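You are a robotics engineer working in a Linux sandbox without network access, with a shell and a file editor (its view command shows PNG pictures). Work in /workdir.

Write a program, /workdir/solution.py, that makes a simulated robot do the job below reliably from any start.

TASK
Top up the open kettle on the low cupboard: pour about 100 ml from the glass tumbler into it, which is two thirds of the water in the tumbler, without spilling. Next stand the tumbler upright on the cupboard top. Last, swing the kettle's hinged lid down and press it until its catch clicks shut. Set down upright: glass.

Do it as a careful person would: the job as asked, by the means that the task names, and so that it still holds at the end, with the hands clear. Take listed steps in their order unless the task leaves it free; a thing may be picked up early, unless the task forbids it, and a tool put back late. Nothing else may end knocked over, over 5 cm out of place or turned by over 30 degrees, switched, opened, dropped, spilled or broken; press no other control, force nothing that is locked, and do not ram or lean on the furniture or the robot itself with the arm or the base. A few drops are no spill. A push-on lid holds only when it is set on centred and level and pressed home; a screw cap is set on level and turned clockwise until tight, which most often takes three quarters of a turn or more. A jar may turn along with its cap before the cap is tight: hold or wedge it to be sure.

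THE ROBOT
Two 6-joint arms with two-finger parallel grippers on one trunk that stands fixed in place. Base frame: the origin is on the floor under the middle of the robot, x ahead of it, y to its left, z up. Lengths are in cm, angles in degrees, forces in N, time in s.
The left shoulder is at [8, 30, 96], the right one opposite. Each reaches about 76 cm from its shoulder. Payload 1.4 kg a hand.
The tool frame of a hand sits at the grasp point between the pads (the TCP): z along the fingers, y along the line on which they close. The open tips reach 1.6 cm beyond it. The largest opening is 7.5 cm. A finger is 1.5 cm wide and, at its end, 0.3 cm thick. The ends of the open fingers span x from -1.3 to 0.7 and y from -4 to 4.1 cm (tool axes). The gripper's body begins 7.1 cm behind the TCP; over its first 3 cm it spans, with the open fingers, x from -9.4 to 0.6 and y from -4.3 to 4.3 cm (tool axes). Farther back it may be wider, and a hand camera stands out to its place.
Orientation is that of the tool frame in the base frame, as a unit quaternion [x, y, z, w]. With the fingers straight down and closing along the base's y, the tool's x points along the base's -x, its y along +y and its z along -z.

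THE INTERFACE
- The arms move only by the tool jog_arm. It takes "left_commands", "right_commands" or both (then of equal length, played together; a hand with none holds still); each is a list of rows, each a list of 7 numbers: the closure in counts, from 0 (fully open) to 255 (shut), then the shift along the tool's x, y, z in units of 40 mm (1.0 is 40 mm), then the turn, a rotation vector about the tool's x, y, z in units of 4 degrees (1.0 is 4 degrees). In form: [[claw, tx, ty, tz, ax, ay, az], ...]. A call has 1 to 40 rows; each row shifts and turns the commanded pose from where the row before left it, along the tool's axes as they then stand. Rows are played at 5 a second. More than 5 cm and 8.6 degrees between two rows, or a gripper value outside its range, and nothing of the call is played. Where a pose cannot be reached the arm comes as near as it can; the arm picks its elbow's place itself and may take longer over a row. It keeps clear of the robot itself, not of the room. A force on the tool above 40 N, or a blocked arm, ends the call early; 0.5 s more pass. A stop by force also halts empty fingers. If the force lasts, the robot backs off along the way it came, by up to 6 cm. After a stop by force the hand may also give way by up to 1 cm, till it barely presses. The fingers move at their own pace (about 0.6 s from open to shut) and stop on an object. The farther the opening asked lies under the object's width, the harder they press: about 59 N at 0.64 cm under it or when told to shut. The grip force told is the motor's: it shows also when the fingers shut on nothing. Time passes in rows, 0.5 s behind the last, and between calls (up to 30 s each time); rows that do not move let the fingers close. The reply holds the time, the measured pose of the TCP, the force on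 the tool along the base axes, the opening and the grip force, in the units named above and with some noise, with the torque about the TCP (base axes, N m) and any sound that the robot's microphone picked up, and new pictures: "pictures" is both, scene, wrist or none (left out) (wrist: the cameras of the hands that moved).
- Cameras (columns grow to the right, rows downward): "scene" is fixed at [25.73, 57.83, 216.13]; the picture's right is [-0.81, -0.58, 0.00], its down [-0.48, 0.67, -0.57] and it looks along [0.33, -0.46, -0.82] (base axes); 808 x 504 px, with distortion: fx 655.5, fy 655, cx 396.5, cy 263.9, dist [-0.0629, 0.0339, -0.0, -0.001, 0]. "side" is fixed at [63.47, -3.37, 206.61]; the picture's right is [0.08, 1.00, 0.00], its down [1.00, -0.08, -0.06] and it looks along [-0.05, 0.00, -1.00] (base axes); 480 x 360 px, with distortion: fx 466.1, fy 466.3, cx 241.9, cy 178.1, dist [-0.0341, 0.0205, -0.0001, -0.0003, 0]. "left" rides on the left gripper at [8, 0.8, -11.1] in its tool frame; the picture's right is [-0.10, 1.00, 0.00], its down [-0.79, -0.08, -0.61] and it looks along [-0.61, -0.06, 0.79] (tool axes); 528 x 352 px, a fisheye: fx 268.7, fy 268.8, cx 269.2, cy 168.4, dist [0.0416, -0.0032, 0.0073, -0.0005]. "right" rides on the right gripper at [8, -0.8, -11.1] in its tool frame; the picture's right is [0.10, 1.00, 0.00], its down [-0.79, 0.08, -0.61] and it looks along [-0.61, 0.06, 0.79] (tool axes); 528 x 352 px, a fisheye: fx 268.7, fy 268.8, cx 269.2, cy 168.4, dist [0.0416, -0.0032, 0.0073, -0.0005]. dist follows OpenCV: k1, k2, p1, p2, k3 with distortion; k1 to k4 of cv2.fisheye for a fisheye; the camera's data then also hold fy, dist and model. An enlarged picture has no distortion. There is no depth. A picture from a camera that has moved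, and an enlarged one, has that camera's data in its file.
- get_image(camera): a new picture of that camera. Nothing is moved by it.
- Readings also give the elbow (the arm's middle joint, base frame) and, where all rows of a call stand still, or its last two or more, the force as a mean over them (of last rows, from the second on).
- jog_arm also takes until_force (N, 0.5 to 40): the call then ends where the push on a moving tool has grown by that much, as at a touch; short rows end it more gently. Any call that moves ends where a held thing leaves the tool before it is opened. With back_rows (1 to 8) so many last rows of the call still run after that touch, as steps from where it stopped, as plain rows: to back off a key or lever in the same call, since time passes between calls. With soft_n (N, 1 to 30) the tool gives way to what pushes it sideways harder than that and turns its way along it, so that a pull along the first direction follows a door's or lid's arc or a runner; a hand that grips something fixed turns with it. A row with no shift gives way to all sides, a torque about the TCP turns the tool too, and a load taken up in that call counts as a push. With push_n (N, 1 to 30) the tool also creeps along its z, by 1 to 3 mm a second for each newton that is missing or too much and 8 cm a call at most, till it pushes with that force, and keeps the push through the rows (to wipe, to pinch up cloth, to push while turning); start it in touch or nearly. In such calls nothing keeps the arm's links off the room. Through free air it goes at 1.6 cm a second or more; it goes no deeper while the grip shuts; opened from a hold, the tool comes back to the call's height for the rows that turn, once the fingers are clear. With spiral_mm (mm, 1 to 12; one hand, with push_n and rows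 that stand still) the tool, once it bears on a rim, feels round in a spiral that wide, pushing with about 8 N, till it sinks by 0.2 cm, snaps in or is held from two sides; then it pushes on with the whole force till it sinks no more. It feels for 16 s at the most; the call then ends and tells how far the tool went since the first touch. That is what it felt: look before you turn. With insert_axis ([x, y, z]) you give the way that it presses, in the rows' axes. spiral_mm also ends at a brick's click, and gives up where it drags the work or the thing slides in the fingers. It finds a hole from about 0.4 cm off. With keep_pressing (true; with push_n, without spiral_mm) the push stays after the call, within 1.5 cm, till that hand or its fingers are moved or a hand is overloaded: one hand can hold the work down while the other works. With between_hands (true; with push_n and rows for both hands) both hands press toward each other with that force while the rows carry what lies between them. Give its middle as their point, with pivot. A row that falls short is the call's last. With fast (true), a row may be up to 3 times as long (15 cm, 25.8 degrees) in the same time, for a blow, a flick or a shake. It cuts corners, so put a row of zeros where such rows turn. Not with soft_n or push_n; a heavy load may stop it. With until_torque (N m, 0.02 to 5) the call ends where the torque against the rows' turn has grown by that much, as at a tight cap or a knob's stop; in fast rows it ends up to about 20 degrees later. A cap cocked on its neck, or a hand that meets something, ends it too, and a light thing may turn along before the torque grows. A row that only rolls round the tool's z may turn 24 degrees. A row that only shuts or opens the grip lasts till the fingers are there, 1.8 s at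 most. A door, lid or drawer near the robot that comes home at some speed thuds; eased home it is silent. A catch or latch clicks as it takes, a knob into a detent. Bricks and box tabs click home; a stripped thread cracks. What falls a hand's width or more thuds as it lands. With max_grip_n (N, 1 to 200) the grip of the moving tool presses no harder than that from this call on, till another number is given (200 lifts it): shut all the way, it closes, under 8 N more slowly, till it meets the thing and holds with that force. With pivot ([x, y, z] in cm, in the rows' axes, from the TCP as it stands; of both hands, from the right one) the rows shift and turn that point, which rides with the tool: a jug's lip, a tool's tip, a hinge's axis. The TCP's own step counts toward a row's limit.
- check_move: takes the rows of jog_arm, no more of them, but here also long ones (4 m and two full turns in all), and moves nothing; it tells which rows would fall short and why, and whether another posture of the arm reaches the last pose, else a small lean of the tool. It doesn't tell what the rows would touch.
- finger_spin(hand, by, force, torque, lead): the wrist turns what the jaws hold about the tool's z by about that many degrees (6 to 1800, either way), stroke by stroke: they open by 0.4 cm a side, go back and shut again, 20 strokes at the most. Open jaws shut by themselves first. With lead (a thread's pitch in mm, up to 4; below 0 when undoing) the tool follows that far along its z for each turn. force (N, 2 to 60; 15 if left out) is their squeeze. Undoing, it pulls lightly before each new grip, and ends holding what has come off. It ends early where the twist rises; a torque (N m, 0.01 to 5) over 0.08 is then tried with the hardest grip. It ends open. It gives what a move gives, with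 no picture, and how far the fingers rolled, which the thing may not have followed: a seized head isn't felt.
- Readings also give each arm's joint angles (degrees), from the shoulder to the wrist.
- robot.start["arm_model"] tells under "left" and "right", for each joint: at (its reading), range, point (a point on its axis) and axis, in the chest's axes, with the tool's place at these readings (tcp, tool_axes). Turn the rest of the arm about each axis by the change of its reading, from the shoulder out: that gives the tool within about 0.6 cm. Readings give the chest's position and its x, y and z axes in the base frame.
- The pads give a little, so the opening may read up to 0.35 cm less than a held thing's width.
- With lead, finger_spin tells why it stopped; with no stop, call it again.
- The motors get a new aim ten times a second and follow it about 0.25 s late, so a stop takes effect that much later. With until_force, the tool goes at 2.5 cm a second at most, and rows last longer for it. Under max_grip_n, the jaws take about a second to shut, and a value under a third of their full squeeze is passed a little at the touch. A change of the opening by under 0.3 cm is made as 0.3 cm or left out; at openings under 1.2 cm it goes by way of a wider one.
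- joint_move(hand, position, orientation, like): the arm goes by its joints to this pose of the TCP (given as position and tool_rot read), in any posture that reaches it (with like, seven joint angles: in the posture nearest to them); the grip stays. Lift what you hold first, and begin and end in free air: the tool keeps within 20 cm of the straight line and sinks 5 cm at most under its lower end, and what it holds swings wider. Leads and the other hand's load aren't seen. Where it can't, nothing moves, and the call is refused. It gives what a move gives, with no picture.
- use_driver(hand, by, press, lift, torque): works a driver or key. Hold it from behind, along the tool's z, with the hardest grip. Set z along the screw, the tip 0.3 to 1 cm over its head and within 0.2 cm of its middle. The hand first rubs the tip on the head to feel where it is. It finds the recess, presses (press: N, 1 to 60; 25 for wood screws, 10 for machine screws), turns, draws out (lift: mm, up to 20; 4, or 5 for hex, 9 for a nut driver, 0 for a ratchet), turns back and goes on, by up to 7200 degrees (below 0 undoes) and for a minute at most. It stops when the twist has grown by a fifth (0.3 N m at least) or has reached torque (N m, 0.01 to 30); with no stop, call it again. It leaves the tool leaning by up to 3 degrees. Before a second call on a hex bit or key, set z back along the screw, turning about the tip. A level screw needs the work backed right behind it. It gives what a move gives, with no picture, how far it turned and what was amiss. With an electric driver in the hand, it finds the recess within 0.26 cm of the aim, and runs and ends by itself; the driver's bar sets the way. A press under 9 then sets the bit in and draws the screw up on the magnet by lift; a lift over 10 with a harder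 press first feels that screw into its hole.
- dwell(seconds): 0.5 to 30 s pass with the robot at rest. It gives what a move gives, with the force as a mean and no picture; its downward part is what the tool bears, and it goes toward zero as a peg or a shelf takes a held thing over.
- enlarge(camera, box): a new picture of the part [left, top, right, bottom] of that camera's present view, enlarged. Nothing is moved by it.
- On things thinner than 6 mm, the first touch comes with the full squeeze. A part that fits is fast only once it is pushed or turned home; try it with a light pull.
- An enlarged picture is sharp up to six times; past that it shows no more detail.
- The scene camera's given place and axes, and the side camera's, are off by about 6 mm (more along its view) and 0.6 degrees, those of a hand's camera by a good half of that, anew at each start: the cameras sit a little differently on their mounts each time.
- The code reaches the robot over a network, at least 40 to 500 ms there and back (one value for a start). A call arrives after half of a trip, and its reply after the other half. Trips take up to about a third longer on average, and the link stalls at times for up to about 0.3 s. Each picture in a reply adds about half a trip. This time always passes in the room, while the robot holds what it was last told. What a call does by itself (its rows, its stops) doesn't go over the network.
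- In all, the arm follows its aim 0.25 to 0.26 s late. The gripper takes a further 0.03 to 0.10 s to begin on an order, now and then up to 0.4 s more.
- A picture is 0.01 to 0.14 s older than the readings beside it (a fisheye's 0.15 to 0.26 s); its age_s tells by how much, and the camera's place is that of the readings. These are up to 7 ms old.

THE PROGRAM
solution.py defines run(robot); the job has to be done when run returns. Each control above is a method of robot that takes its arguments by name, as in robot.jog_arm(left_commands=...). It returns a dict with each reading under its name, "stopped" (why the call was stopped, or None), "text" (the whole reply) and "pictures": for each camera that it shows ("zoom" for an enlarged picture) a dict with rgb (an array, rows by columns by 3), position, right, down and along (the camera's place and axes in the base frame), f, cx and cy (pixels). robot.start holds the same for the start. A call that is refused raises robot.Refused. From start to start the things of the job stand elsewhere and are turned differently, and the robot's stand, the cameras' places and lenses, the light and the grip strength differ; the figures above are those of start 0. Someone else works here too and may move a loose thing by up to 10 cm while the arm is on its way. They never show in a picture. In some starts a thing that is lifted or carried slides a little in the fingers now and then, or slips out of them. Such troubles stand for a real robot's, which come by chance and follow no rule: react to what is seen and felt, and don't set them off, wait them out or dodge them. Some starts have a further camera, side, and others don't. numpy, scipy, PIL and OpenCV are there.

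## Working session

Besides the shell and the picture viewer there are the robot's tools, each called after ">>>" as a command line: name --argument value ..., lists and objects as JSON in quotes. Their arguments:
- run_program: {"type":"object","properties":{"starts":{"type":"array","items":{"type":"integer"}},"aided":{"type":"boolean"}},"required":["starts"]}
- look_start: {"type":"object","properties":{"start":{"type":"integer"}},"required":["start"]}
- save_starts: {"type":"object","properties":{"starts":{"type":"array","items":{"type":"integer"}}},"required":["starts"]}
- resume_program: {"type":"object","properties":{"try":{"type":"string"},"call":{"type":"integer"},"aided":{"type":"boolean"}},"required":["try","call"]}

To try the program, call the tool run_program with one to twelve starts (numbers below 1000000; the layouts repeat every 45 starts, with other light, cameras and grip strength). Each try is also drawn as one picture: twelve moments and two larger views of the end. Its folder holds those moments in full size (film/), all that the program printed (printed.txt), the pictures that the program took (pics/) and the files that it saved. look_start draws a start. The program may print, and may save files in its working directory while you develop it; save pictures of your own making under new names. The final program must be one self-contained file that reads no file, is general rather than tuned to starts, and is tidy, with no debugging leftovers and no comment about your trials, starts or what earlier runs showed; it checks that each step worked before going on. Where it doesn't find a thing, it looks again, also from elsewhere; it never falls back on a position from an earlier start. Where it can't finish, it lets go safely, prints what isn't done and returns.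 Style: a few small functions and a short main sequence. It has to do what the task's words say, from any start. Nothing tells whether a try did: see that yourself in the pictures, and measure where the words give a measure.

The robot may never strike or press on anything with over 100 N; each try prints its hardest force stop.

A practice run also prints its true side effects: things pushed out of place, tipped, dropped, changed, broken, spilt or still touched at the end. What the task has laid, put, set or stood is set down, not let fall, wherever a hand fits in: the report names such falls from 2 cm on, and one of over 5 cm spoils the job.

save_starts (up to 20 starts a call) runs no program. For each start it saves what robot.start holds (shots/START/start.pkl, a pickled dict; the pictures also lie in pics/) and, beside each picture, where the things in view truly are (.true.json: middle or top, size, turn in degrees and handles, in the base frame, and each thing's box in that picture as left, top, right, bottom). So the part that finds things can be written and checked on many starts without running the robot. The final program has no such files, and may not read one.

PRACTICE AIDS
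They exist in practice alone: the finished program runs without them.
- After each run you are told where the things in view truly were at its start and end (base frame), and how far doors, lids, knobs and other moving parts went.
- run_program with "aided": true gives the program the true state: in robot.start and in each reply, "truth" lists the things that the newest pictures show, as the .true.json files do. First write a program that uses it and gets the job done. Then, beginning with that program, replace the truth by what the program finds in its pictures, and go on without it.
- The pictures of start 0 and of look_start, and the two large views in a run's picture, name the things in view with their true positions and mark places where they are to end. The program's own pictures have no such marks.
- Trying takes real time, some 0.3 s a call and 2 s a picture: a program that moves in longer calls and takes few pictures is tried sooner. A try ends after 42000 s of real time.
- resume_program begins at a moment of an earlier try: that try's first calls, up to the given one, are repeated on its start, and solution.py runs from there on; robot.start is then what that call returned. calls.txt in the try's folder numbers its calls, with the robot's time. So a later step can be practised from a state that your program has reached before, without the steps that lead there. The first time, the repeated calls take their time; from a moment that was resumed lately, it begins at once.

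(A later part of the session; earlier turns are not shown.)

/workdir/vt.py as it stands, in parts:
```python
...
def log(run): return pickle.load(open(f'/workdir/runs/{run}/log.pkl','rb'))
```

```bash
cd /workdir && cat src/b_vision.py src/c_arm.py
```

```text
# ---------------------------------------------------------------- seeing
def project(view, pts):
    """Where a picture shows points: column + i * row."""
    d = (pts - np.asarray(view["position"])) @ np.array([view["right"], view["down"], view["along"]]).T
    ray = d[..., 0] + 1j * d[..., 1]
    angle = np.minimum(np.arctan2(abs(ray), d[..., 2]), 1.4)
    r = angle if view.get("model") == "fisheye" else np.tan(angle)
    k = view.get("dist", (0, 0))
    return view["cx"] + 1j * view["cy"] + view["f"] * r * (1 + k[0] * r ** 2 + k[1] * r ** 4) * ray / (abs(ray) + 1e-9)


def edge_map(view):
    """The direction (as a doubled angle) and clarity of the edge at each pixel."""
    light = cv2.GaussianBlur(np.log(view["rgb"].astype(np.float32) + 15), (0, 0), 1)
    slope = cv2.Sobel(light, -1, 1, 0) + 1j * cv2.Sobel(light, -1, 0, 1)
    power = (abs(slope) ** 2).mean(-1)
    along = -(slope ** 2).mean(-1) / (power + 8 * np.median(power) + .002)
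    return np.dstack([along.real, along.imag]).astype(np.float32)


def match(view, edges, lines):
    """How well short lines (..., n, 2, 3) lie on the picture's edges: 0 by chance, 1 at best."""
    a, b = np.moveaxis(project(view, lines), -1, 0)
    mid = ((a + b) / 2).astype(np.complex64).reshape(-1, a.shape[-1])
    found = cv2.remap(edges, mid.real.copy(), mid.imag.copy(), cv2.INTER_LINEAR).reshape(*a.shape, 2)
    way = (b - a) ** 2 / (abs(b - a) ** 2 + 1e-9)
    return (found[..., 0] * way.real + found[..., 1] * way.imag).mean(-1)


def fit(view, outline, pose, middle, spread):
    """Searches round a pose for the one whose outline matches best. Gives the pose and its match.

    spread says how far off the pose may be: along the thing's own axes and, about its middle, round them."""
    rng, edges, spread = np.random.default_rng(0), edge_map(view), np.array(spread, float)
    middle = middle * UP
    centre = pose[0] + pose[1] @ middle
    per_cm = abs(project(view, centre + view["right"]) - project(view, centre))

    def posed(change):
        R = pose[1] @ rot(change[..., 3:], 1)
        return centre + change[..., :3] @ pose[1].T - R @ middle, R

    tries, best = rng.uniform(-spread, spread, (3000, 6)), np.zeros(6)
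    for blur in np.geomspace(.45, .04, 14):
        p, R = posed(best)
        lines = outline((view["position"] - p) @ R)
        p, R = posed(tries)
        lines = (lines.reshape(-1, 3) @ R.swapaxes(1, 2) + p[:, None]).reshape(len(p), -1, 2, 3)
        score = match(view, cv2.GaussianBlur(edges, (0, 0), max(blur * per_cm, .7)), lines)
        order = np.argsort(.015 * ((tries / (spread + 1e-9)) ** 2).sum(1) - score)[:50]
        elite, best = tries[order], tries[order[0]]
        a, b, c = elite[rng.integers(50, size=(3, 550))]
        tries = np.vstack([elite, a + rng.random((550, 1)) * (b - c) + .3 * blur * np.minimum(spread, 4) * rng.uniform(-1, 1, a.shape)])
    return posed(best), score[order[0]]


def strokes(*curves):
    return np.concatenate([np.stack([c[:-1], c[1:]], 1) for c in curves])


def ring(z, radius, start=0, sweep=360):
    return radius * heading(start + np.linspace(0, sweep, 1 + round(sweep / 12))) + z * UP


def flanks(eye, low, high):
    """The two sides of a cone between (z, radius) low and high, as seen from the eye."""
    z, r = np.linspace(low, high, 15).T
    slope = (high[1] - low[1]) / (high[0] - low[0])
    half = np.degrees(np.arccos(np.clip((r[0] + slope * (eye[2] - z[0])) / np.hypot(*eye[:2]), -1, 1)))
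    return [r[:, None] * heading(azimuth(eye) + way * half) + z[:, None] * UP for way in (-1, 1)]


def waterline(level):
    return ring(level, np.interp(level, [FLOOR, GLASS_H], BORE))


def glass_outline(eye, level=None):
    near = azimuth(eye) - 72, 144
    foot = ring(0, GLASS_FOOT, *near) if eye[2] > 0 else ring(0, GLASS_FOOT - .1)
    return strokes(ring(GLASS_H, GLASS_RIM - .08), foot, ring(FLOOR, BORE[0], *near),
                   *flanks(eye, (0, GLASS_FOOT), (GLASS_H, GLASS_RIM)), *[waterline(level)] if level else [])


def kettle_outline(eye, lid_angle=LID_OPEN):
    turn = np.linspace(-180, 180, 31)
    rim = (RIM_R + 1.8 * np.exp(-((abs(turn) - 180) / 17) ** 2))[:, None] * heading(turn) + RIM_Z * UP
    lid = np.maximum(ring(.1, 5.9) - 6.3 * X, [-10.6, -9, 0]) @ rot(Y, lid_angle).T + HINGE
    grip = np.array([[7.5, 9, 10.2, 11.8, 12.5, 12.6, 12.7, 12.8, 12.9, 12.3, 10.9, 8.5], [0] * 12,
                     [18.1, 18.1, 18.1, 17.4, 15.7, 13, 11, 9, 6.6, 5.3, 4.7, 4.7]]).T
    beside = np.cross(np.gradient(grip, axis=0), grip - eye)
    beside *= 1.1 / np.linalg.norm(beside, axis=1, keepdims=True)
    return strokes(rim, lid, grip + beside, grip - beside, ring(1.75, 7.85, azimuth(eye) - 84, 168),
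                   *flanks(eye, (3, 7.85), (18, 6.2)))


def cupboard_outline(eye):
    """The top, the doors and their handles, from the middle of the top's front edge."""
    ends = [((0, 0, 0), (0, 40, 0)), ((-DOOR, 0, 0), (-DOOR, 40, 0)), ((-DOOR, 40, 0), (30, 40, 0)),
            ((-DOOR, 0, 0), (-DOOR, 0, -20)), ((-DOOR, 40, 0), (-DOOR, 40, -20)), ((-5.6, 4.6, -5), (-5.6, 4.6, -20))]
    half = strokes(*[np.linspace(a, b, 16) for a, b in ends])
    return np.vstack([half, half * [1, -1, 1]])


def finger_outline(eye):
    inner = np.linspace([-1.2, 3.75, .9], [-4.2, 3.75, -3.8], 12)
    outer = np.linspace([[.5, 4.1, .7], [.5, 4.9, -2.1]], [[.5, 4.9, -2.1], [.5, 6.3, -5.3]], 8, axis=1)
    half = strokes(inner, *outer)
    return np.vstack([half, half * [1, -1, 1]])


def water_level(view, glass):
    """The height of the water's surface in a tumbler whose pose in the picture is known."""
    edges, levels = cv2.GaussianBlur(edge_map(view), (0, 0), 1), np.arange(FLOOR + .5, GLASS_H - 1, .03)
    rings = np.array([strokes(waterline(level)) for level in levels])
    return levels[np.argmax(match(view, edges, rings @ glass[1].T + glass[0]))]


def zoom(robot, camera, view, centre, size):
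    """An enlarged picture of a box in the room, or None where the camera's view does not hold it."""
    at = project(view, centre + np.array(list(product((-.5, .5), repeat=3))) * size)
    height, width = view["rgb"].shape[:2]
    box = np.clip([at.real.min(), at.imag.min(), at.real.max(), at.imag.max()], 0, [width - 1, height - 1] * 2)
    if min(box[2:] - box[:2]) < 30:
        return None
    return robot.enlarge(camera=camera, box=[int(b) for b in box])["pictures"]["zoom"]


# ---------------------------------------------------------------- moving
class Arm:
    """One arm, moved to tool poses in the room. Its command leads the goal by as much as it gives way."""

    STIFFNESS = 10, 80, 80      # of the wrist, elbow and shoulder, N m / rad

    def __init__(self, robot, side):
        self.robot, self.side, self.reply = robot, side, robot.start
        way = 1 if side == "left" else -1
        self.shoulder = np.array(robot.start["chest position"]) + [6, 30 * way, 0]
        self.rest = np.array([26., 36 * way, 88]), aim(15 * way, 70)
        self.claw = 0
        self.load = 0               # downward force on the tool, N
        self.held = None            # the tumbler's pose in tool axes
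        self.place = None           # where it is to be stood down
        self.skew = np.eye(3)       # turns the tool's axes as read into its true ones
        self.mount = None           # where its camera sees the TCP, in tool axes
        self.trim = np.zeros(6)     # what friction adds to the lead
        self.goal = self.command = self.reading()

    def reading(self):
        return np.array(self.reply[self.side + "_position"]), Rot.from_quat(self.reply[self.side + "_tool_rot"]).as_matrix()

    def pose(self):
        p, R = self.reading()
        return p, self.skew @ R

    def led(self, p, R, extra=0):
        """The command under which the loaded arm comes to rest at p, R."""
        R = self.skew.T @ R
        joints, axis, _ = linkage(self.shoulder, p, R)
        for joint, lever, stiffness in zip(joints, (p - joints) @ np.cross(axis, UP) / 100, self.STIFFNESS):
            turn = rot(axis, -np.degrees((self.load + extra) * lever / stiffness))
            p, R = joint + turn @ (p - joint), turn @ R
        return p + self.trim[:3], rot(self.trim[3:], 1) @ R

    def play(self, commands, **options):
        """Steps through the commands, five a second."""
        for first in range(0, len(commands), 40):
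            rows = []
            for p, R in commands[first:first + 40]:
                p0, R0 = self.command
                rows.append([self.claw, *map(float, np.r_[(p - p0) @ R0, turn_between(R0, R) @ R0] / 4)])
                self.command = p, R
            self.reply = self.robot.jog_arm(**{self.side + "_commands": rows}, **options)
            if self.reply["stopped"]:
                self.command, self.goal = self.reading(), self.pose()
                raise Stuck(f"the {self.side} arm was stopped: {self.reply['stopped']}")

    def move(self, p, R, speed=12, spin=25):
        """Eases along a straight line to p, R."""
        self.goal = p, R
        end = self.led(p, R)
        far, turn = np.linalg.norm(end[0] - self.command[0]), np.linalg.norm(turn_between(self.command[1], end[1]))
        n = 2 + int(5 * max(far / speed, turn / spin))
        self.play(between(self.command, end, (1 - np.cos(np.pi * np.arange(1, n + 1) / n)) / 2))

    def settle(self, within=.2):
        """Makes up for friction until the arm reads its goal."""
        for _ in range(5):
            p, R = self.pose()
            miss = np.r_[self.goal[0] - p, turn_between(R, self.goal[1])]
            if np.linalg.norm(miss[:3]) < within and np.linalg.norm(miss[3:]) < 4 * within:
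                break
            self.trim = self.trim + .8 * miss
            self.move(*self.goal, speed=4, spin=8)

    def grip(self, claw):
        self.claw = claw
        self.play([self.command] * 5)

    def has_glass(self):
        return 6 < self.reply[self.side + "_grip_width"] < 7.1

    def hull(self):
        hand = hand_hull(0) if self.claw and self.held is None else OPEN_HAND
        return hand if self.held is None else np.vstack([hand, GLASS_HULL @ self.held[1].T + self.held[0]])

    def picture(self, box=None):
        """The hand camera's picture, with the camera placed where it truly sits on the hand."""
        if box:
            view = self.robot.enlarge(camera=self.side, box=box)["pictures"]["zoom"]
        else:
            view = self.robot.get_image(camera=self.side)["pictures"][self.side]
        p, R = self.reading()
        if self.mount is None:
            self.mount = (fit(view, finger_outline, (p, R), 0, [1.3, 1.3, 1.3, 0, 0, 0])[0][0] - p) @ R
        axes = {name: self.skew @ view[name] for name in ("right", "down", "along")}
        return {**view, **axes, "position": p + self.skew @ (view["position"] - R @ self.mount - p)}

    def look(self, view, outline, pose, middle, spread, least):
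        """Finds an upright thing in a picture of this hand, and corrects the tool's axes by how it leans there."""
        (foot, R), score = fit(view, outline, pose, middle, spread)
        note("look", self.side, score, foot + R @ (middle * UP) - pose[0] - middle * UP, np.degrees(R[:2, 2]))  #DEV
        if score < least:
            return None
        p, lean = self.reading()[0], np.degrees(np.cross(R[:, 2], UP))
        self.skew = rot(lean, .8) @ self.skew
        return p + rot(lean, .8) @ (foot + R @ (middle * UP) - p) - middle * UP, rot(lean, 1) @ R
```

```bash
cd /workdir && cat src/d_room.py
```

```text
# ---------------------------------------------------------------- the room
class Room:
    """Where the kettle, the tumbler and the cupboard's front edge are."""

    WORK = np.array([67, 3, 88]), np.array([40, 66, 16])
    LOOKOUTS = ([38, 26, 106], -25), ([44, 40, 104], -45)

    def __init__(self, robot, scout):
        self.robot, self.scout = robot, scout
        self.error = np.zeros(3)        # of the scene camera
        self.kettle = self.glass = self.front = self.level = None

    def cameras(self):
        yield from (name for name in ("scene", "side") if name in self.robot.start["pictures"])
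        for spot, az in self.LOOKOUTS:
            self.scout.move(np.array(spot, float), aim(az, 60))
            yield self.scout.side
        self.scout.move(*self.scout.rest)

    def picture(self, camera, centre, size):
        by_hand = camera == self.scout.side
        view = zoom(self.robot, camera, self.scout.picture() if by_hand else self.robot.start["pictures"][camera], centre, size)
        return view and {**view, "position": view["position"] - self.error * (camera == "scene")}

    def check(self, camera, outline, pose, height):
        """Looks closely for a thing near a pose; gives its pose and its match, and the picture."""
        view = self.picture(camera, pose[0] + height / 2 * UP, np.array([.7, .7, .8]) * height + 6)
        if view is None:
            return pose, 0, None
        sway = np.array([0, 0, 2, 4, 4, 0]) * (camera == self.scout.side)
        return *fit(view, outline, pose, height / 2, sway + [3, 3, 0, 0, 0, 8]), view

    def search(self, name, outline, height, last, guesses, spread):
        """Looks where a thing last stood, then all over the cupboard with one camera after the other."""
        for camera in self.cameras():
            found = self.check(camera, outline, last, height) if last else (None, 0)
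            if found[1] < .42 and (view := self.picture(camera, *self.WORK)):
                sway = np.array([0, 0, 2, 3, 3, 0]) * (camera == self.scout.side)
                fits = sorted((fit(view, outline, guess, height / 2, sway + spread) for guess in guesses), key=lambda f: -f[1])
                found = max((self.check(camera, outline, pose, height) for pose, _ in fits[:3]), key=lambda f: f[1])
            note("search", name, camera, found[1], found[0] and found[0][0])  #DEV
            if found[1] > .42:
                if camera == self.scout.side:
                    self.scout.move(*self.scout.rest)
                return found
        raise Stuck(f"the {name} was not found")

    def find_kettle(self):
        guesses = [(np.array([66, -8, TOP]), rot(UP, yaw)) for yaw in range(0, 360, 20)]
        (foot, R), _, _ = self.search("kettle", kettle_outline, 30, self.kettle, guesses, [20, 20, 0, 0, 0, 12])
        self.kettle = np.r_[foot[:2], TOP], rot(UP, azimuth(R[:, 0]))

    def find_glass(self):
        guesses = [(np.array([x, y, TOP]), np.eye(3)) for x in (54, 66, 78) for y in range(-6, 40, 12)]
        last = None if self.glass is None else (self.glass, np.eye(3))
        pose, _, view = self.search("tumbler", glass_outline, GLASS_H, last, guesses, [7, 7, 0, 0, 0, 0])
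        self.glass, self.level = np.r_[pose[0][:2], TOP], water_level(view, pose)

    def find_front(self):
        for camera in self.cameras():
            if view := self.picture(camera, np.array([55, -3, 72]), np.array([16, 80, 16])):
                fits = [fit(view, cupboard_outline, (np.array([x, -5, TOP]), np.eye(3)), 0, [4, 16, 0, 0, 0, 1])
                        for x in range(45, 70, 5)]
                (self.front, _), score = max(fits, key=lambda f: f[1])
                note("front", camera, score, self.front, np.array(sorted(f[1] for f in fits)))  #DEV
                if score > .2:
                    return
        raise Stuck("the cupboard's edge was not found")

    def correct(self, error):
        """Takes an error out of all that the scene camera has shown."""
        self.error, self.front, self.glass = self.error + error, self.front - error, self.glass - error
        self.kettle = self.kettle[0] - error, self.kettle[1]


# ---------------------------------------------------------------- planning
def leeway(arm, room, poses, hull, with_lid=True):
    """For each tool pose, the least of its clearance and its spare reach."""
    p, R = map(np.array, zip(*poses))
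    pts = p[:, None] + hull @ R.swapaxes(1, 2)
    return np.min([kettle_gap(pts, room.kettle, with_lid), cupboard_gap(pts[:, :len(OPEN_HAND)], room.front),
                   linkage(arm.shoulder, p, R)[2] + .5], 0)


def travel(arm, room, p, R):
    """Moves to a pose, drawing back toward the robot as far as is needed to get round the kettle."""
    def stops(x):
        return [arm.goal, *[(np.minimum(q, [x, 99, 199]), turned) for q, turned in (arm.goal, (p, R))], (p, R)]

    def cost(way):
        total = 0
        for a, b in zip(way, way[1:]):
            tight = np.maximum(3.5 - leeway(arm, room, between(a, b, np.linspace(0, 1, 12)), arm.hull()), 0)
            total += np.linalg.norm(b[0] - a[0]) * (1 + 10 * np.mean(tight ** 2))
        return total

    for q, turned in min((stops(room.kettle[0][0] - back) for back in (-99, *range(8, 32, 4))), key=cost)[1:]:
        if np.linalg.norm(q - arm.goal[0]) + np.linalg.norm(turned - arm.goal[1]) > .01:
            arm.move(q, turned)


def holding(glass, held):
    """The tool pose that puts the held tumbler at a pose."""
    R = glass[1] @ held[1].T
    return glass[0] - R @ held[0], R


def hold(height, pitch, back=0):
    """The tumbler's pose in tool axes when the fingers take it at that height."""
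    R = aim(0, pitch).T
    return R @ [back, 0, -height], R


def best_approach(arm, room, spot, low):
    """The roomiest way to take the tumbler at a spot: its leeway, its direction and the hand's pitch going in."""
    def rated(az, pitch):
        holds = [hold(5.5, pitch), hold(6, pitch, 8)] + [hold(LOW_GRIP + up, 0) for up in (0, 8)] * low
        room_left = leeway(arm, room, [holding((spot, rot(UP, az)), h) for h in holds], OPEN_HAND).min()
        return min(room_left, 2.5) - .03 * (30 - pitch) - .004 * abs(az - outward), az, pitch

    outward = azimuth(spot - arm.shoulder)
    return max(rated(outward + off, pitch) for off in range(-42, 25, 6) for pitch in ((30, 24, 18, 13) if low else (30, 26)))


def handover_spot(left, right, room):
    """The place by the front edge that suits both hands best, and the left hand's direction there."""
    def rated(inside, y):
        spot = np.array([room.front[0] + inside, room.kettle[0][1] + y, TOP])
        giving, az, _ = best_approach(left, room, spot, False)
        carried = np.linspace(room.glass, spot, 8)[1:, None] + GLASS_HULL
        worst = min(giving, best_approach(right, room, spot, True)[0], kettle_gap(carried, room.kettle).min() - 1.5)
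        return worst + .05 * min(kettle_gap(spot + GLASS_HULL, room.kettle), 6) + .2 * inside, spot, az

    return max((rated(inside, y) for inside in (3.5, 4.5) for y in range(13, 38)), key=lambda r: r[0])[1:]


def pouring(room, held, way, tilt, rise=0):
    """The tool pose for a tilt. way: the tumbler's side that pours, the direction, the lip's place over the opening."""
    side, toward, lip = way
    R, full = (rot(UP, toward) @ rot(Y, t) @ rot(UP, -side) for t in (tilt, 68))
    pivot = room.kettle[0] + (RIM_Z + rise) * UP + rot(UP, toward) @ lip
    pivot -= full @ (GLASS_RIM * heading(side) + (GLASS_H - LOW_GRIP) * UP)
    return holding((pivot - LOW_GRIP * R[:, 2], R), held)


def best_pour(arm, room):
    def rated(way):
        side, _, lip = way
        room_left = leeway(arm, room, [pouring(room, arm.held, way, t) for t in (20, 35, 52, 74)], hull).min()
        return min(room_left, 1.8) - .2 * lip[2] - .15 * abs(lip[1]) - .1 * abs(lip[0] - LIP) - .02 * abs(abs(side) - SIDE)

    def reaches(way):
        return linkage(arm.shoulder, *pouring(room, arm.held, way, 74))[2] > -1

    hull = arm.hull()
    ways = [way for way in product((-75, -60, -45, 45, 60, 75), range(-180, 180, 10), [(-1, 0, 4)]) if reaches(way)]
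    lips = list(product((-2.5, -1, .5), (-2, -1, 0, 1, 2), (3.5, 4.5, 5.5)))
    best = sorted(ways, key=rated)[-12:]
    return max(((side, toward, lip) for side, toward, _ in best for lip in lips), key=rated)


def on_lid(kettle, way, angle, off):
    """The tool pose that has the fingertips beside the lid's knob, so far off its outer face."""
    side, az, pitch = way
    R = aim(az, pitch)
    return kettle[0] + kettle[1] @ (HINGE + rot(Y, angle) @ [-8, 3.1 * side, off]) - 1.3 * R[:, 2], R


def best_push(arms, room):
    def rated(choice):
        arm, way = choice
        start = leeway(arm, room, [on_lid(room.kettle, way, LID_OPEN, 6)], hand_hull(0))
        swing = leeway(arm, room, [on_lid(room.kettle, way, a, 1.5) for a in (80, 55, 25, 0)], hand_hull(0)[20:], False)
        knob = kettle[0] + kettle[1] @ [-1.3, 0, 22]
        p, R = on_lid(kettle, way, 0, 1.2)
        beside = np.linalg.norm(p + hand_hull(0) @ R.T - knob, axis=1).min() - .5
        return min(start.min(), swing.min(), beside, 2) + .02 * way[2] - .003 * abs(way[1] - azimuth(kettle[0] - arm.shoulder))

    kettle = room.kettle
    return max(((arm, (side, azimuth(kettle[0] - arm.shoulder) + off, pitch)) for arm in arms for side in (-1, 1)
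                for off in range(-30, 31, 10) for pitch in range(10, 50, 5)), key=rated)
```

```bash
cd /workdir && cat src/e_steps.py src/z_dev.py; cat vis.py mont.py vt.py sn.sh pt.py
```

```text
# ---------------------------------------------------------------- the steps
CLOSE_UP = [110, 20, 430, 340]


def close_in(arm, room, az, pitch):
    """Looks at the tumbler from nearer and nearer until the fingers are lined up; gives where it stands."""
    glass, spread = room.glass, [4.5, 4.5, 3, 6, 6, 0]
    travel(arm, room, *holding((glass, rot(UP, az)), hold(13, pitch + 15, 16)))
    (from_above, _), score, _ = room.check("scene", glass_outline, (glass, np.eye(3)), GLASS_H)
    for back in (8, 4, 4):
        arm.settle()
        seen = arm.look(arm.picture(CLOSE_UP), lambda eye: glass_outline(eye, room.level), (glass, np.eye(3)), 5, spread, .2)
        if seen is None:
            raise Stuck("the tumbler is not in front of the hand")
        glass, spread = seen[0], [1.8, 1.8, 1.5, 3, 3, 0]
        arm.move(*holding((glass, rot(UP, az)), hold(5.5, pitch, back)), speed=7)
    if score > .42 and np.linalg.norm(from_above - room.glass) < 1:
        room.correct((from_above - glass) * [1, 1, 0])
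    return glass


def pick_up(arm, room, low):
    """Takes the tumbler, low and level or from above, and lifts it a little."""
    _, az, pitch = best_approach(arm, room, room.glass, low)
    place = close_in(arm, room, az, pitch), rot(UP, az)
    for held in [hold(5.5, pitch)] + [hold(LOW_GRIP, 0, .2)] * low:
        arm.move(*holding(place, held), speed=4, spin=18)
        arm.settle()
    tell("at", arm)  #DEV
    arm.grip(255)
    if not arm.has_glass():
        raise Stuck("the fingers missed the tumbler")
    arm.free_trim = arm.trim.copy()
    arm.held, arm.place, arm.load = held, place, GLASS_WEIGHT + water_ml(room.level) / 100
    for up in (.3, 2):
        arm.move(*holding((place[0] + up * UP, place[1]), held), speed=5, spin=10)
    tell("lift", arm)  #DEV
    arm.settle(.4)
    tell("lifted", arm)  #DEV


def put_down(arm, room):
    """Stands the tumbler at the arm's place, lets go and draws the hand back."""
    def above(up):
        return holding((arm.place[0] + up * UP, arm.place[1]), arm.held)

    for up in (2, .5):
        arm.move(*above(up), speed=6)
        arm.settle(.3)
    tell("over", arm)  #DEV
    arm.load, arm.trim = 0, arm.free_trim
    arm.move(*above(0), speed=3, spin=6)
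    tell("down", arm)  #DEV
    room.glass = np.r_[arm.place[0][:2], TOP]
    let_go(arm, room)


def let_go(arm, room):
    """Opens the hand, backs it straight off and brings it to rest."""
    arm.load, arm.held = 0, None
    arm.grip(0)
    tell("open", arm)  #DEV
    p, R = arm.goal
    arm.move(p - 8 * heading(azimuth(R[:, 2])) + UP, R, speed=6)
    travel(arm, room, *arm.rest)


def look_at_held(arm, room):
    """Checks how the tumbler sits in the fingers; gives the water that it holds."""
    if not arm.has_glass():
        raise Stuck("the tumbler has slipped from the fingers")
    view, (p, R) = arm.picture(CLOSE_UP), arm.pose()
    glass, score = fit(view, glass_outline, (p + R @ arm.held[0], R @ arm.held[1]), 3, [1.2, 1.2, 1.5, 4, 8, 0])
    note("held", score, (glass[0] - p) @ R - arm.held[0], turn_between(arm.held[1], R.T @ glass[1]), water_level(view, glass))  #DEV
    if score > .2:
        arm.held = (glass[0] - p) @ R, R.T @ glass[1]
    return water_ml(water_level(view, glass))


def take_glass(left, right, room):
    """Gets the tumbler into the right hand, by way of the left one where need be."""
    for _ in range(6):
        room.find_kettle()
        room.find_glass()
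        note("room", room.glass, room.level, water_ml(room.level), best_approach(right, room, room.glass, True)[0])  #DEV
        spot, az = handover_spot(left, right, room)
        near = np.linalg.norm(spot - room.glass) < 1.5
        arm = right if best_approach(right, room, room.glass, True)[0] > (0 if near else 1.8) else left
        try:
            pick_up(arm, room, low=arm is right)
            if arm is right:
                return
            spot, az = handover_spot(left, right, room)
            left.place = np.r_[spot[:2], left.place[0][2]], rot(UP, az)
            put_down(left, room)
        except Stuck as why:
            print("Once more, as", why)
            let_go(arm, room)
    raise Stuck("the tumbler could not be picked up")


def line_up(arm, room, tilt):
    """Brings the tumbler to the kettle's opening, tilted but not yet pouring; gives the way to pour."""
    way = best_pour(arm, room)
    note("way", way[0], way[1], np.array(way[2]))  #DEV
    travel(arm, room, *pouring(room, arm.held, way, 0, 3))
    arm.settle(.4)
    tell("by", arm)  #DEV
    look_at_held(arm, room)
    if CFG["dry"]: return way  #DEV
    for rise, spread in ((3, [2, 2, 2, 6, 6, 5]), (0, [1, 1, 1, 3, 3, 3])):
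        arm.move(*pouring(room, arm.held, way, tilt, rise), speed=5, spin=14)
        arm.settle(.3)
        tell("rdy", arm)  #DEV
        room.kettle = arm.look(arm.picture(), kettle_outline, room.kettle, RIM_Z, spread, .15) or room.kettle
    arm.move(*pouring(room, arm.held, way, tilt), speed=3, spin=6)
    arm.settle()
    return way


def pour(arm, room):
    full = water_ml(room.level)
    keep = full - (WANTED_ML + full * 2 / 3) / 2
    arm.move(*holding((arm.place[0] + 8 * UP, arm.place[1]), arm.held), speed=7)
    look_at_held(arm, room)
    start, end = tilt_keeping(full) - 12, tilt_keeping(keep) + CFG["extra"]
    way = line_up(arm, room, start)
    if not CFG["dry"]:  #DEV
        tell("go%.1f" % start, arm); peek(arm, room)  #DEV
        tilts = np.linspace(start, end, 1 + round(5 * (end - start) / CFG["rate"]))[1:]
        arm.play([arm.led(*pouring(room, arm.held, way, t)) for t in tilts])
        arm.goal = pouring(room, arm.held, way, end)
        tell("end%.1f" % end, arm); peek(arm, room)  #DEV
        arm.play([arm.command] * CFG["hold"])
        tell("held", arm)  #DEV
        arm.load = GLASS_WEIGHT + keep / 100
        arm.play([arm.led(*pouring(room, arm.held, way, t)) for t in np.linspace(end, 20, 9)[1:]])
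        arm.move(*pouring(room, arm.held, way, 0, 2))
        arm.settle(.4)
        tell("up", arm); peek(arm, room)  #DEV
        left = look_at_held(arm, room)
        note("poured", full - left, "of", full, "aim", full - keep)  #DEV
        if CFG["stop"]: raise Stuck("dev stop")  #DEV
    travel(arm, room, *holding((arm.place[0] + 8 * UP, arm.place[1]), arm.held))
    look_at_held(arm, room)


def shut_lid(arms, room):
    room.find_kettle()
    arm, way = best_push(arms, room)
    note("push", arm.side, np.array(way))  #DEV
    travel(arm, room, room.kettle[0] + 26 * UP - 21 * heading(way[1]), aim(way[1], 38))
    arm.settle()
    kettle = arm.look(arm.picture(), kettle_outline, room.kettle, RIM_Z, [3, 3, 3, 6, 6, 6], .25)
    if kettle is None:
        raise Stuck("the kettle is not in front of the hand")
    room.kettle = kettle
    way = best_push([arm], room)[1]
    note("push", arm.side, np.array(way))  #DEV
    arm.grip(255)
    travel(arm, room, *on_lid(kettle, way, LID_OPEN, 6))
    arm.settle()
    tell("lid0", arm); peek(arm, room)  #DEV
    arm.move(*on_lid(kettle, way, LID_OPEN, 1.5), speed=5)
    arm.play([arm.led(*on_lid(kettle, way, angle, 1.5)) for angle in np.linspace(LID_OPEN, 0, 20)])
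    arm.goal = on_lid(kettle, way, 0, 1)
    tell("lid1", arm); peek(arm, room)  #DEV
    for force in (10, 14, 18, 22, 27):
        push = np.interp(np.arange(24), [-1, 11, 13, 23], [0, force, force, 0])
        arm.play([arm.led(*arm.goal, -f) for f in push], pictures="scene")
        tell("press%d" % force, arm)  #DEV
        if "click" in arm.reply["text"]:
            break
    peek(arm, room)  #DEV
    arm.move(*on_lid(kettle, way, 0, 7), speed=6)
    travel(arm, room, *arm.rest)
    peek(arm, room)  #DEV


def main(robot):
    left, right = Arm(robot, "left"), Arm(robot, "right")
    room = Room(robot, left)
    for arm in (right, left):
        arm.move(*arm.rest)
    room.find_front()
    if not CFG["lidonly"]:
        take_glass(left, right, room)
        pour(right, room)
        put_down(right, room)
    shut_lid((right, left), room)


import pickle, re
class Rec:
    def __init__(s,robot):
        s.r=robot; s.start=robot.start; s.Refused=robot.Refused; s.log=[('start',{},s.strip(robot.start))]; s.truth={}; s.keep(robot.start)
    def keep(s,r):
        for t in r.get('truth') or []: s.truth[t['name']]=t
    def strip(s,r):
        o={k:v for k,v in r.items() if k not in('pictures','scene','left','right','side')}
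        o['pictures']={c:{k:v for k,v in p.items() if k!='rgb'} for c,p in r.get('pictures',{}).items()}
        return o
    def __getattr__(s,n):
        def f(**kw):
            r=getattr(s.r,n)(**kw); s.log.append((n,kw,s.strip(r))); s.keep(r); return r
        return f
NOTES=[]
def fmt(x):
    if isinstance(x,np.ndarray): return '['+' '.join('%.2f'%v for v in x.ravel())+']'
    return '%.2f'%x if isinstance(x,(float,np.floating)) else str(x)
def note(*a): NOTES.append('%d '%(len(REC.log)-1)+' '.join(map(fmt,a)))
def tell(tag,a):
    p,R=a.pose();r=a.reply;g=REC.truth.get('brush glass');l=REC.truth.get('kettle lid')
    if g and CFG.get('truth',1) and not tag.startswith('press'):
        a.robot.get_image(camera='scene');g=REC.truth['brush glass'];l=REC.truth['kettle lid']
    extra=[f'{k}={v}' for k,v in r.items() if re.search('sound|heard|click|thud|mic',k+' '+(v if isinstance(v,str) and k!='text' else ''))]
    extra+=[l[:60] for l in r['text'].split('\n') if 'out of reach' in l]
    if tag[:3] in('lid','pre'): t=('lid',l and l['now'],'F',np.array(r[a.side+'_contact_force']))
    elif a.held is not None: t=('est',p+R@(a.held[0]+5*a.held[1][:,2]),np.degrees(np.arccos(min(1,(R@a.held[1])[2,2]))),'true',g and g['centre'],g and g['tilt'],'w',r[a.side+'_grip_width'])
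    else: t=('p',p,'true',g and g['centre'],g and g['tilt'])
    note(tag,a.side[0],'t',r['time'],'miss',np.r_[a.goal[0]-p,turn_between(R,a.goal[1])],'trim',a.trim,*t,*extra)
def peek(a,room):
    if CFG.get('peek',1): room.picture('scene',room.kettle[0]+22*UP,np.array([20,20,14]))
def run(robot):
    global REC
    REC=robot=Rec(robot)
    for k,v in CFG.items():
        if isinstance(v,dict): CFG[k]=v.get(round(robot.start['pictures']['scene']['f'],1),v[None])
    try: main(robot)
    except Stuck as e: print('STUCK',e)
    except Exception as e:
        import traceback; print('CRASH',traceback.format_exc()[-400:])
    finally:
        pickle.dump(robot.log,open('log.pkl','wb'));open('notes.txt','w').write('\n'.join(NOTES)+'\n')
        for n in NOTES:
            if re.search('poured',n): print(n)
import json,pickle,glob,os,cv2,numpy as np
from PIL import Image
from scipy.spatial.transform import Rotation as Rot
from mont import mont
def load(f):
    c=json.load(open(f.replace('.png','.json')))
    c={k:(np.array(v) if isinstance(v,list) else v) for k,v in c.items()}
    c['rgb']=np.asarray(Image.open(f).convert('RGB'));return c
def pj(c,P):
    d=np.array(P,float)-c['position']; z=d@c['along']
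    return np.stack([c['cx']+c['f']*(d@c['right'])/z, c['cy']+c['f']*(d@c['down'])/z],-1)
def rect(c,o,a,b,ra,rb,s=30,grid=True,g=.6):
    # rectify picture onto plane o+u*a+v*b
    u=np.arange(ra[0],ra[1],1/s);v=np.arange(rb[1],rb[0],-1/s)
    P=o+u[None,:,None]*a+v[:,None,None]*b
    m=pj(c,P).astype(np.float32)
    im=cv2.remap(c['rgb'],m[...,0],m[...,1],cv2.INTER_CUBIC)
    im=(255*(im/255.)**g).astype(np.uint8)
    if grid:
        ov=im.copy()
        for x in range(int(ra[0]),int(ra[1])+1):
            X=int((x-ra[0])*s);cv2.line(ov,(X,0),(X,im.shape[0]),(255,0,0) if x%5==0 else (0,255,0),1)
        for y in range(int(rb[0]),int(rb[1])+1):
            Y=int((rb[1]-y)*s);cv2.line(ov,(0,Y),(im.shape[1],Y),(255,0,0) if y%5==0 else (0,255,0),1)
        im=cv2.addWeighted(im,.8,ov,.2,0)
        for x in range(int(ra[0]),int(ra[1])+1):
            if x%5==0: cv2.putText(im,str(x),(int((x-ra[0])*s),12),0,.5,(255,255,0))
        for y in range(int(rb[0]),int(rb[1])+1):
            if y%5==0: cv2.putText(im,str(y),(0,int((rb[1]-y)*s)),0,.5,(255,255,0))
    return im
def pics(run,kind): return sorted(glob.glob(f'/workdir/runs/{run}/pics/*_{kind}.png'))
import sys
from PIL import Image
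import numpy as np
def mont(files,out,cols=2,gamma=0.7,h=None):
    ims=[Image.open(f).convert('RGB') if isinstance(f,str) else Image.fromarray(f) for f in files]
    if h: ims=[i.resize((int(i.width*h/i.height),h),Image.LANCZOS) for i in ims]
    W=max(i.width for i in ims);H=max(i.height for i in ims)
    M=Image.new('RGB',(W*min(cols,len(ims)),H*((len(ims)+cols-1)//cols)))
    for k,i in enumerate(ims): M.paste(i,(k%cols*W,k//cols*H))
    a=(255*(np.asarray(M)/255.)**gamma).astype(np.uint8)
    Image.fromarray(a).save(out)
if __name__=='__main__':
    mont(sys.argv[4:],'/workdir/pics/m.png',int(sys.argv[1]),float(sys.argv[2]),int(sys.argv[3]) or None)
from vis import *
from plan0 import truth
import time
for f in ('a_geom','b_vision'): exec(open(f'/workdir/src/{f}.py').read())
def draw(view,lines,pose=None,col=(0,255,0),im=None,k=1):
    if im is None: im=cv2.resize((255*(view['rgb']/255.)**.7).astype(np.uint8),None,fx=k,fy=k,interpolation=cv2.INTER_CUBIC)
    if callable(lines): lines=lines((view['position']-pose[0])@pose[1])
    if pose is not None: lines=lines@pose[1].T+pose[0]
    for a,b in (project(view,lines)+.5+.5j)*k-.5-.5j:
        a,b=a+.25*(b-a),a+.75*(b-a)
        cv2.line(im,(int(a.real*16),int(a.imag*16)),(int(b.real*16),int(b.imag*16)),col,1,cv2.LINE_AA,4)
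    return im
def crop(view,im,P,m,k=1):
    c=project(view,np.array(P,float))*k;s=abs(project(view,np.array(P,float)+view['right'])-c/k)*k*m
    return cv2.getRectSubPix(im,(int(2*s),int(2*s)),(c.real,c.imag))
def log(run): return pickle.load(open(f'/workdir/runs/{run}/log.pkl','rb'))
#!/bin/bash
# short notes: sn.sh run [regex]
grep -E "${2:-.}" /workdir/runs/$1/notes.txt | python3 -c "
import sys,re
for l in sys.stdin:
    l=re.sub(r'\[(-?\d+\.\d\d ?){6}\]',lambda m:'['+' '.join('%.1f'%float(x) for x in m.group(0)[1:-1].split())+']',l)
    print(l.replace('-0.0 ','0 ').replace(' 0.0 ',' 0 ').replace(', ',' ').rstrip()[:190])"
from vt import *
for f in ('c_arm','d_room'): exec(open(f'/workdir/src/{f}.py').read())
import sys,types
from multiprocessing import Pool
def world(s):
    K,yaw,G,th=truth(s);st=pickle.load(open(f'/workdir/shots/{s}/start.pkl','rb'))
    C=np.array(th['kettle base']['centre'])+[-3.2-20.2,25.2,0] if 'kettle base' in th else np.array(th['low cupboard top']['top'])-[20.2,0,0];C[2]=80
    rb=types.SimpleNamespace(start=st);L,R=Arm(rb,'left'),Arm(rb,'right');room=Room(rb,L);room.kettle=K,rot(UP,yaw);room.glass=G;room.front=C
    return L,R,room,yaw
def one(s):
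    L,R,room,yaw=world(s);t=time.time()
    a=best_approach(L,room,room.glass,False);d=best_approach(R,room,room.glass,True)
    S,az=handover_spot(L,R,room);b=best_approach(R,room,S,True)
    R.held=hold(3.5,0);w=best_pour(R,room);lw=leeway(R,room,[pouring(room,R.held,w,t) for t in (0,20,35,52,74)],R.hull())
    arm,pw=best_push((R,L),room)
    l2=[leeway(arm,room,[on_lid(room.kettle,pw,82,6)],hand_hull(0))[0],leeway(arm,room,[on_lid(room.kettle,pw,a,1.5) for a in (80,55,25,0)],hand_hull(0)[20:],False).min()]
    return f"{s} y{yaw:.0f} L{a[0]:.1f} d{d[0]:.0f} Sy{S[1]:.0f} R{b[0]:.1f},{b[1]:.0f},{b[2]} pour{w} {lw.round(1)} lid {arm.side[0]}{pw[0]},{pw[1]:.0f},{pw[2]} {l2[0]:.1f} {l2[1]:.1f} t{time.time()-t:.0f}"
if __name__=='__main__': print('\n'.join(Pool(2).map(one,list(map(int,sys.argv[1:])) or range(35))))
```

```bash
cd /workdir && ls runs; ./sn.sh 015_start14; python3 - <<'E'
from vt import *
L=log('015_start14')
for i in range(58,72):
    n,kw,r=L[i]
    if n!='jog_arm': print(i,n); continue
    rows=np.array(kw.get('right_commands') or kw.get('left_commands'))
    print(i,n,len(rows),(rows[:,1:].sum(0)*4).round(1),r['right_position'],r['right_joint angles'],r['right_contact_force'],r['stopped'])
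print(L[67][2]['text'])
E
```

```text
003_start0
004_start0
005_start0
006_start0
007_start0
008_start0
009_start1
009_start13
009_start14
009_start19
009_start2
009_start23
009_start25
009_start4
009_start6
009_start7
010_start1
010_start13
010_start14
010_start19
010_start25
010_start4
010_start6
010_start7
011_start0
012_start0
013_start0
014_start0
014_start6
014_start7
015_start0
015_start14
015_start24
015_start6
3 front scene 0.57 [62.50 -0.57 80.00] [0.13 0.23 0.57 0.57 0.57]
7 search kettle scene 0.65 [74.72 -5.79 80.00]
11 search tumbler scene 0.69 [69.36 25.67 80.00]
11 room [69.36 25.67 80.00] 6.22 147.44 -8.45
16 look left 0.40 [-2.78 0.62 0.31] [-0.91 -0.43]
19 look left 0.32 [0.29 0.24 0.08] [0.34 0.96]
22 look left 0.29 [0.05 -0.14 0.05] [0.49 0.05]
25 at l t 48.20 miss [0 0 0.0 0.1 0.1 0.1] trim [0.1 0.1 -0.5 -0.3 0.5 0.3] p [66.85 26.31 85.83] true [66.7 26.2 85.0] 0
29 lift l t 55.00 miss [-0.1 0 1.6 0.1 -0.9 0.0] trim [0.1 0.1 -0.5 -0.3 0.5 0.3] est [66.88 26.37 85.71] 0.96 true [66.6 26.4 85.1] 2 w 6.69
33 lifted l t 60.20 miss [-0.1 0 -0.2 0 0.1 -0.1] trim [0.3 -0.1 1.9 -0.2 -2.1 0.0] est [66.96 26.30 87.55] 0.09 true [66.7 26.5 86.9] 1 w 6.69
38 over l t 70.70 miss [0.1 0 0.2 0 -0.1 -0.1] trim [0.1 -0.1 -0.3 -0.3 -0.1 -0.1] est [63.49 13.93 85.63] 0.06 true [63.3 14.2 85.1] 1 w 6.69
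40 down l t 74.50 miss [0.1 -0.2 -0.1 -0.2 -0.5 -0.3] trim [0.1 0.1 -0.5 -0.3 0.5 0.3] est [63.48 14.09 85.44] 0.49 true [63.3 14.2 85.1] 1 w 6.69
42 open l t 78.30 miss [0.1 -0.1 -0.1 -0.2 -0.3 -0.3] trim [0.1 0.1 -0.5 -0.3 0.5 0.3] p [63.47 14.06 85.97] true [63.2 14.1 85.0] 0
45 search kettle scene 0.65 [72.38 -5.27 80.00]
46 search tumbler scene 0.67 [63.37 14.10 80.00]
46 room [63.37 14.10 80.00] 6.31 150.14 1.92
50 look right 0.44 [-0.40 0.93 2.92] [-1.82 -4.69]
53 look right 0.29 [-0.84 -0.30 -0.07] [-1.42 0.23]
56 look right 0.24 [0.09 0.12 0.10] [-0.74 0.29]
62 at r t 116.80 miss [-0.1 0.1 0.1 0 0.1 0.1] trim [-0.1 -0.1 -0.8 -0.5 0.2 -0.1] p [61.99 14.35 85.44] true [63.2 14.1 85.0] 0
66 lift r t 123.80 miss [0.2 0.2 1.6 0.3 0 -0.1] trim [-0.1 -0.1 -0.8 -0.5 0.2 -0.1] est [61.89 14.35 87.42] 0.32 true [63.0 13.7 85.0] 1 w 6.36
70 open r t 130.70 miss [0.0 0 0 0.1 0.1 -0.0] trim [0.1 0.1 1.6 0.9 -0.7 -0.3] p [61.71 14.12 85.66] true [62.9 13.5 85.0] 0
73 search kettle scene 0.65 [70.99 -4.81 80.00]
74 search tumbler scene 0.67 [61.64 13.79 80.00]
74 room [61.64 13.79 80.00] 6.43 153.75 2.04
83 look right 0.41 [0.41 0.32 1.77] [0.14 1.96]
90 look right 0.29 [-0.48 -0.14 0.38] [0.80 -1.65]
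97 look right 0.28 [-0.06 -0.17 -0.13] [-0.61 -0.45]
111 at r t 225.20 miss [-0.7 0.1 0.2 0.1 -0.1 -0.1] trim [-5.0 55.0 16.6 -4.5 -36.5 24.2] p [61.99 13.82 85.42] true [63.2 13.5 85.0] 0
115 lift r t 232.40 miss [-4.3 1.2 1.8 -0.2 -0.1 -0.5] trim [-5.0 55.0 16.6 -4.5 -36.5 24.2] est [65.82 12.80 87.30] 0.22 true [66.7 12.4 85.0] 1 w 6.36
118 open r t 238.20 miss [0 0 0.0 0 0.0 0.0] trim [-8.5 55.9 18.0 -4.6 -36.5 23.8] p [64.73 13.71 85.71] true [65.8 13.0 85.0] 0
122 search kettle scene 0.64 [70.89 -4.78 80.00]
123 search tumbler scene 0.67 [62.41 17.60 80.00]
123 room [62.41 17.60 80.00] 6.28 149.24 1.60
128 look left 0.48 [1.32 -0.35 0.17] [-0.12 -0.37]
133 look left 0.33 [-0.06 -0.19 0.15] [0.52 -0.57]
137 look left 0.37 [-0.21 -0.10 0.02] [0.83 -0.48]
141 at l t 281.10 miss [-0.1 0.1 -0.1 0.1 0.2 -0.2] trim [-0.1 -0.3 -0.6 0.3 0.9 -0.2] p [63.60 16.82 86.01] true [63.7 17.0 85.0] 0
145 lift l t 288.10 miss [0.2 0.1 1.6 -0.3 -1.4 0.1] trim [-0.1 -0.3 -0.6 0.3 0.9 -0.2] est [63.25 16.83 85.80] 1.38 true [63.2 17.0 85.1] 2 w 6.66
148 lifted l t 291.80 miss [0.1 -0.1 0.3 -0.2 -0.9 -0.2] trim [0.3 -0.2 1.4 -0.2 -1.3 -0.2] est [63.36 16.98 87.11] 0.98 true [63.3 17.0 86.4] 1 w 6.66
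154 over l t 302.30 miss [-0.1 0 -0.1 -0.1 0.1 0.1] trim [0 -0.6 -0.6 -0.3 0.3 -0.5] est [64.34 12.60 86.03] 0.15 true [64.4 13.0 85.4] 1 w 6.66
156 down l t 305.90 miss [0.1 0 -0.1 0 -0.5 0.1] trim [-0.1 -0.3 -0.6 0.3 0.9 -0.2] est [64.18 12.57 85.49] 0.51 true [64.3 12.9 85.0] 1 w 6.66
158 open l t 309.70 miss [0.1 -0.1 -0.1 -0.1 -0.6 -0.1] trim [-0.1 -0.3 -0.6 0.3 0.9 -0.2] p [64.21 12.67 86.05] true [64.2 12.9 85.0] 0
161 search kettle scene 0.66 [71.97 -5.25 80.00]
162 search tumbler scene 0.67 [64.07 12.73 80.00]
162 room [64.07 12.73 80.00] 6.34 151.04 1.89
170 look right 0.42 [-0.54 0.39 1.93] [-1.17 -0.17]
177 look right 0.28 [-0.86 0.26 0.22] [-0.13 -0.51]
182 look right 0.31 [0.38 -0.12 0.19] [-0.25 -0.04]
196 at r t 384.70 miss [-0.5 0.1 0.1 -0.3 0.3 -0.2] trim [-7.9 50.7 18.4 -5.0 -33.5 21.9] p [63.30 13.07 85.44] true [65.0 12.8 85.0] 0
200 lift r t 392.00 miss [-3.5 0.6 1.7 -0.2 -0.1 -0.4] trim [-7.9 50.7 18.4 -5.0 -33.5 21.9] est [66.48 12.59 87.34] 0.20 true [67.7 12.4 85.0] 1 w 6.39
206 lifted r t 401.90 miss [0.7 -0.1 -0.3 0 0.4 0.6] trim [-15.1 50.3 19.2 -1.6 -35.3 22.3] est [62.23 13.38 89.38] 0.41 true [63.8 12.9 86.9] 1 w 6.39
58 jog_arm 6 [-0.6  0.   3.9 -0.  -0.  -0. ] [62.1, 14.54, 87.67] [43.3, 67.9, 0.0, 59.9, -28.5, 113.1, 6.0] [-6.6, -5.5, 1.2] None
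59 jog_arm 5 [  2.  -0.  -0.  -0. -13.   0.] [62.17, 14.39, 86.13] [43.7, 75.1, 0.0, 62.8, -52.6, 114.0, 0.0] [-3.6, -4.0, 3.4] None
60 jog_arm 2 [ 0.5  0.1 -0.3  0.2  0.2  0. ] [61.98, 14.33, 85.23] [43.9, 75.9, 0.0, 62.7, -52.8, 114.6, 0.1] [-1.5, -1.3, 1.2] None
61 jog_arm 2 [-0.2  0.1 -0.  -0.1 -0.3  0.2] [61.99, 14.35, 85.44] [43.9, 75.9, 0.0, 62.8, -53.4, 114.6, 0.1] [2.4, 0.5, 0.4] None
62 get_image
63 jog_arm 5 [0. 0. 0. 0. 0. 0.] [61.86, 14.56, 85.44] [44.1, 75.9, 0.0, 62.8, -53.5, 114.4, 0.1] [-0.7, -1.1, 1.4] None
64 jog_arm 7 [-5.2  0.5  1.2 -0.  -7.1  3.2] [61.81, 14.45, 85.77] [44.1, 75.8, 0.0, 63.4, -54.9, 114.5, 0.0] [3.6, 2.8, -3.9] None
65 jog_arm 3 [-1.7  0.1  0.3 -0.  -0.   0. ] [61.7, 14.27, 85.92] [44.0, 74.3, 0.0, 64.7, -53.4, 114.5, 0.0] [6.4, 5.3, -8.3] None
66 get_image
67 jog_arm 3 [-1.2  0.2  0.4  0.1 -0.1  0.2] [61.71, 14.32, 86.06] [44.0, 73.4, 0.0, 64.7, -50.9, 114.5, 0.0] [2.5, 2.4, -9.0] None
68 jog_arm 3 [-1.1  0.1  0.4  0.1 -1.2  0.7] [61.71, 14.12, 85.64] [44.0, 73.1, 0.0, 64.8, -49.2, 114.8, 0.2] [0.6, 0.7, -1.1] stopped in row 3 (right hand): the arm was blocked; the commanded pose is now the measured one
69 jog_arm 5 [0. 0. 0. 0. 0. 0.] [61.71, 14.12, 85.66] [44.0, 73.0, 0.0, 64.8, -49.2, 114.8, 0.1] [-0.5, -1.0, 0.4] None
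70 get_image
71 jog_arm 8 [-2.8  0.1 -7.8  0.3 -0.9  0.6] [54.47, 11.47, 88.06] [47.8, 57.6, 0.0, 94.3, -64.6, 118.9, 0.1] [2.8, 2.6, -2.6] None
time: 126.3
left_position: [26.17, 36.22, 87.47]
left_tool_rot: [-0.133, 0.976, 0.017, 0.169]
left_contact_force: [1.6, -1.2, -0.1]
left_ft_torque: [0.04, -0.03, 0.02]
left_grip_width: 7.5
left_gripper_force: 0.0
left_joint angles: [-17.8, -18.0, 0.0, 144.0, 34.4, 88.6, -2.0]
left_elbow: [0.09, 28.11, 121.08]
right_position: [61.71, 14.32, 86.06]
right_tool_rot: [-0.111, 0.682, 0.13, 0.711]
right_contact_force: [2.5, 2.4, -9.0]
right_ft_torque: [0.18, -0.14, 0.01]
right_grip_width: 6.36
right_gripper_force: 57.1
right_joint angles: [44.0, 73.4, 0.0, 64.7, -50.9, 114.5, 0.0]
right_elbow: [25.6, -11.01, 103.59]
right joints allow a turn about the tool's z of: [110.0, -110.0]
chest position: [0.01, -0.01, 96.01]
chest axes: [[1.0, 0.0, -0.0001], [0.0, 1.0, 0.0], [0.0001, 0.0, 1.0]]
```

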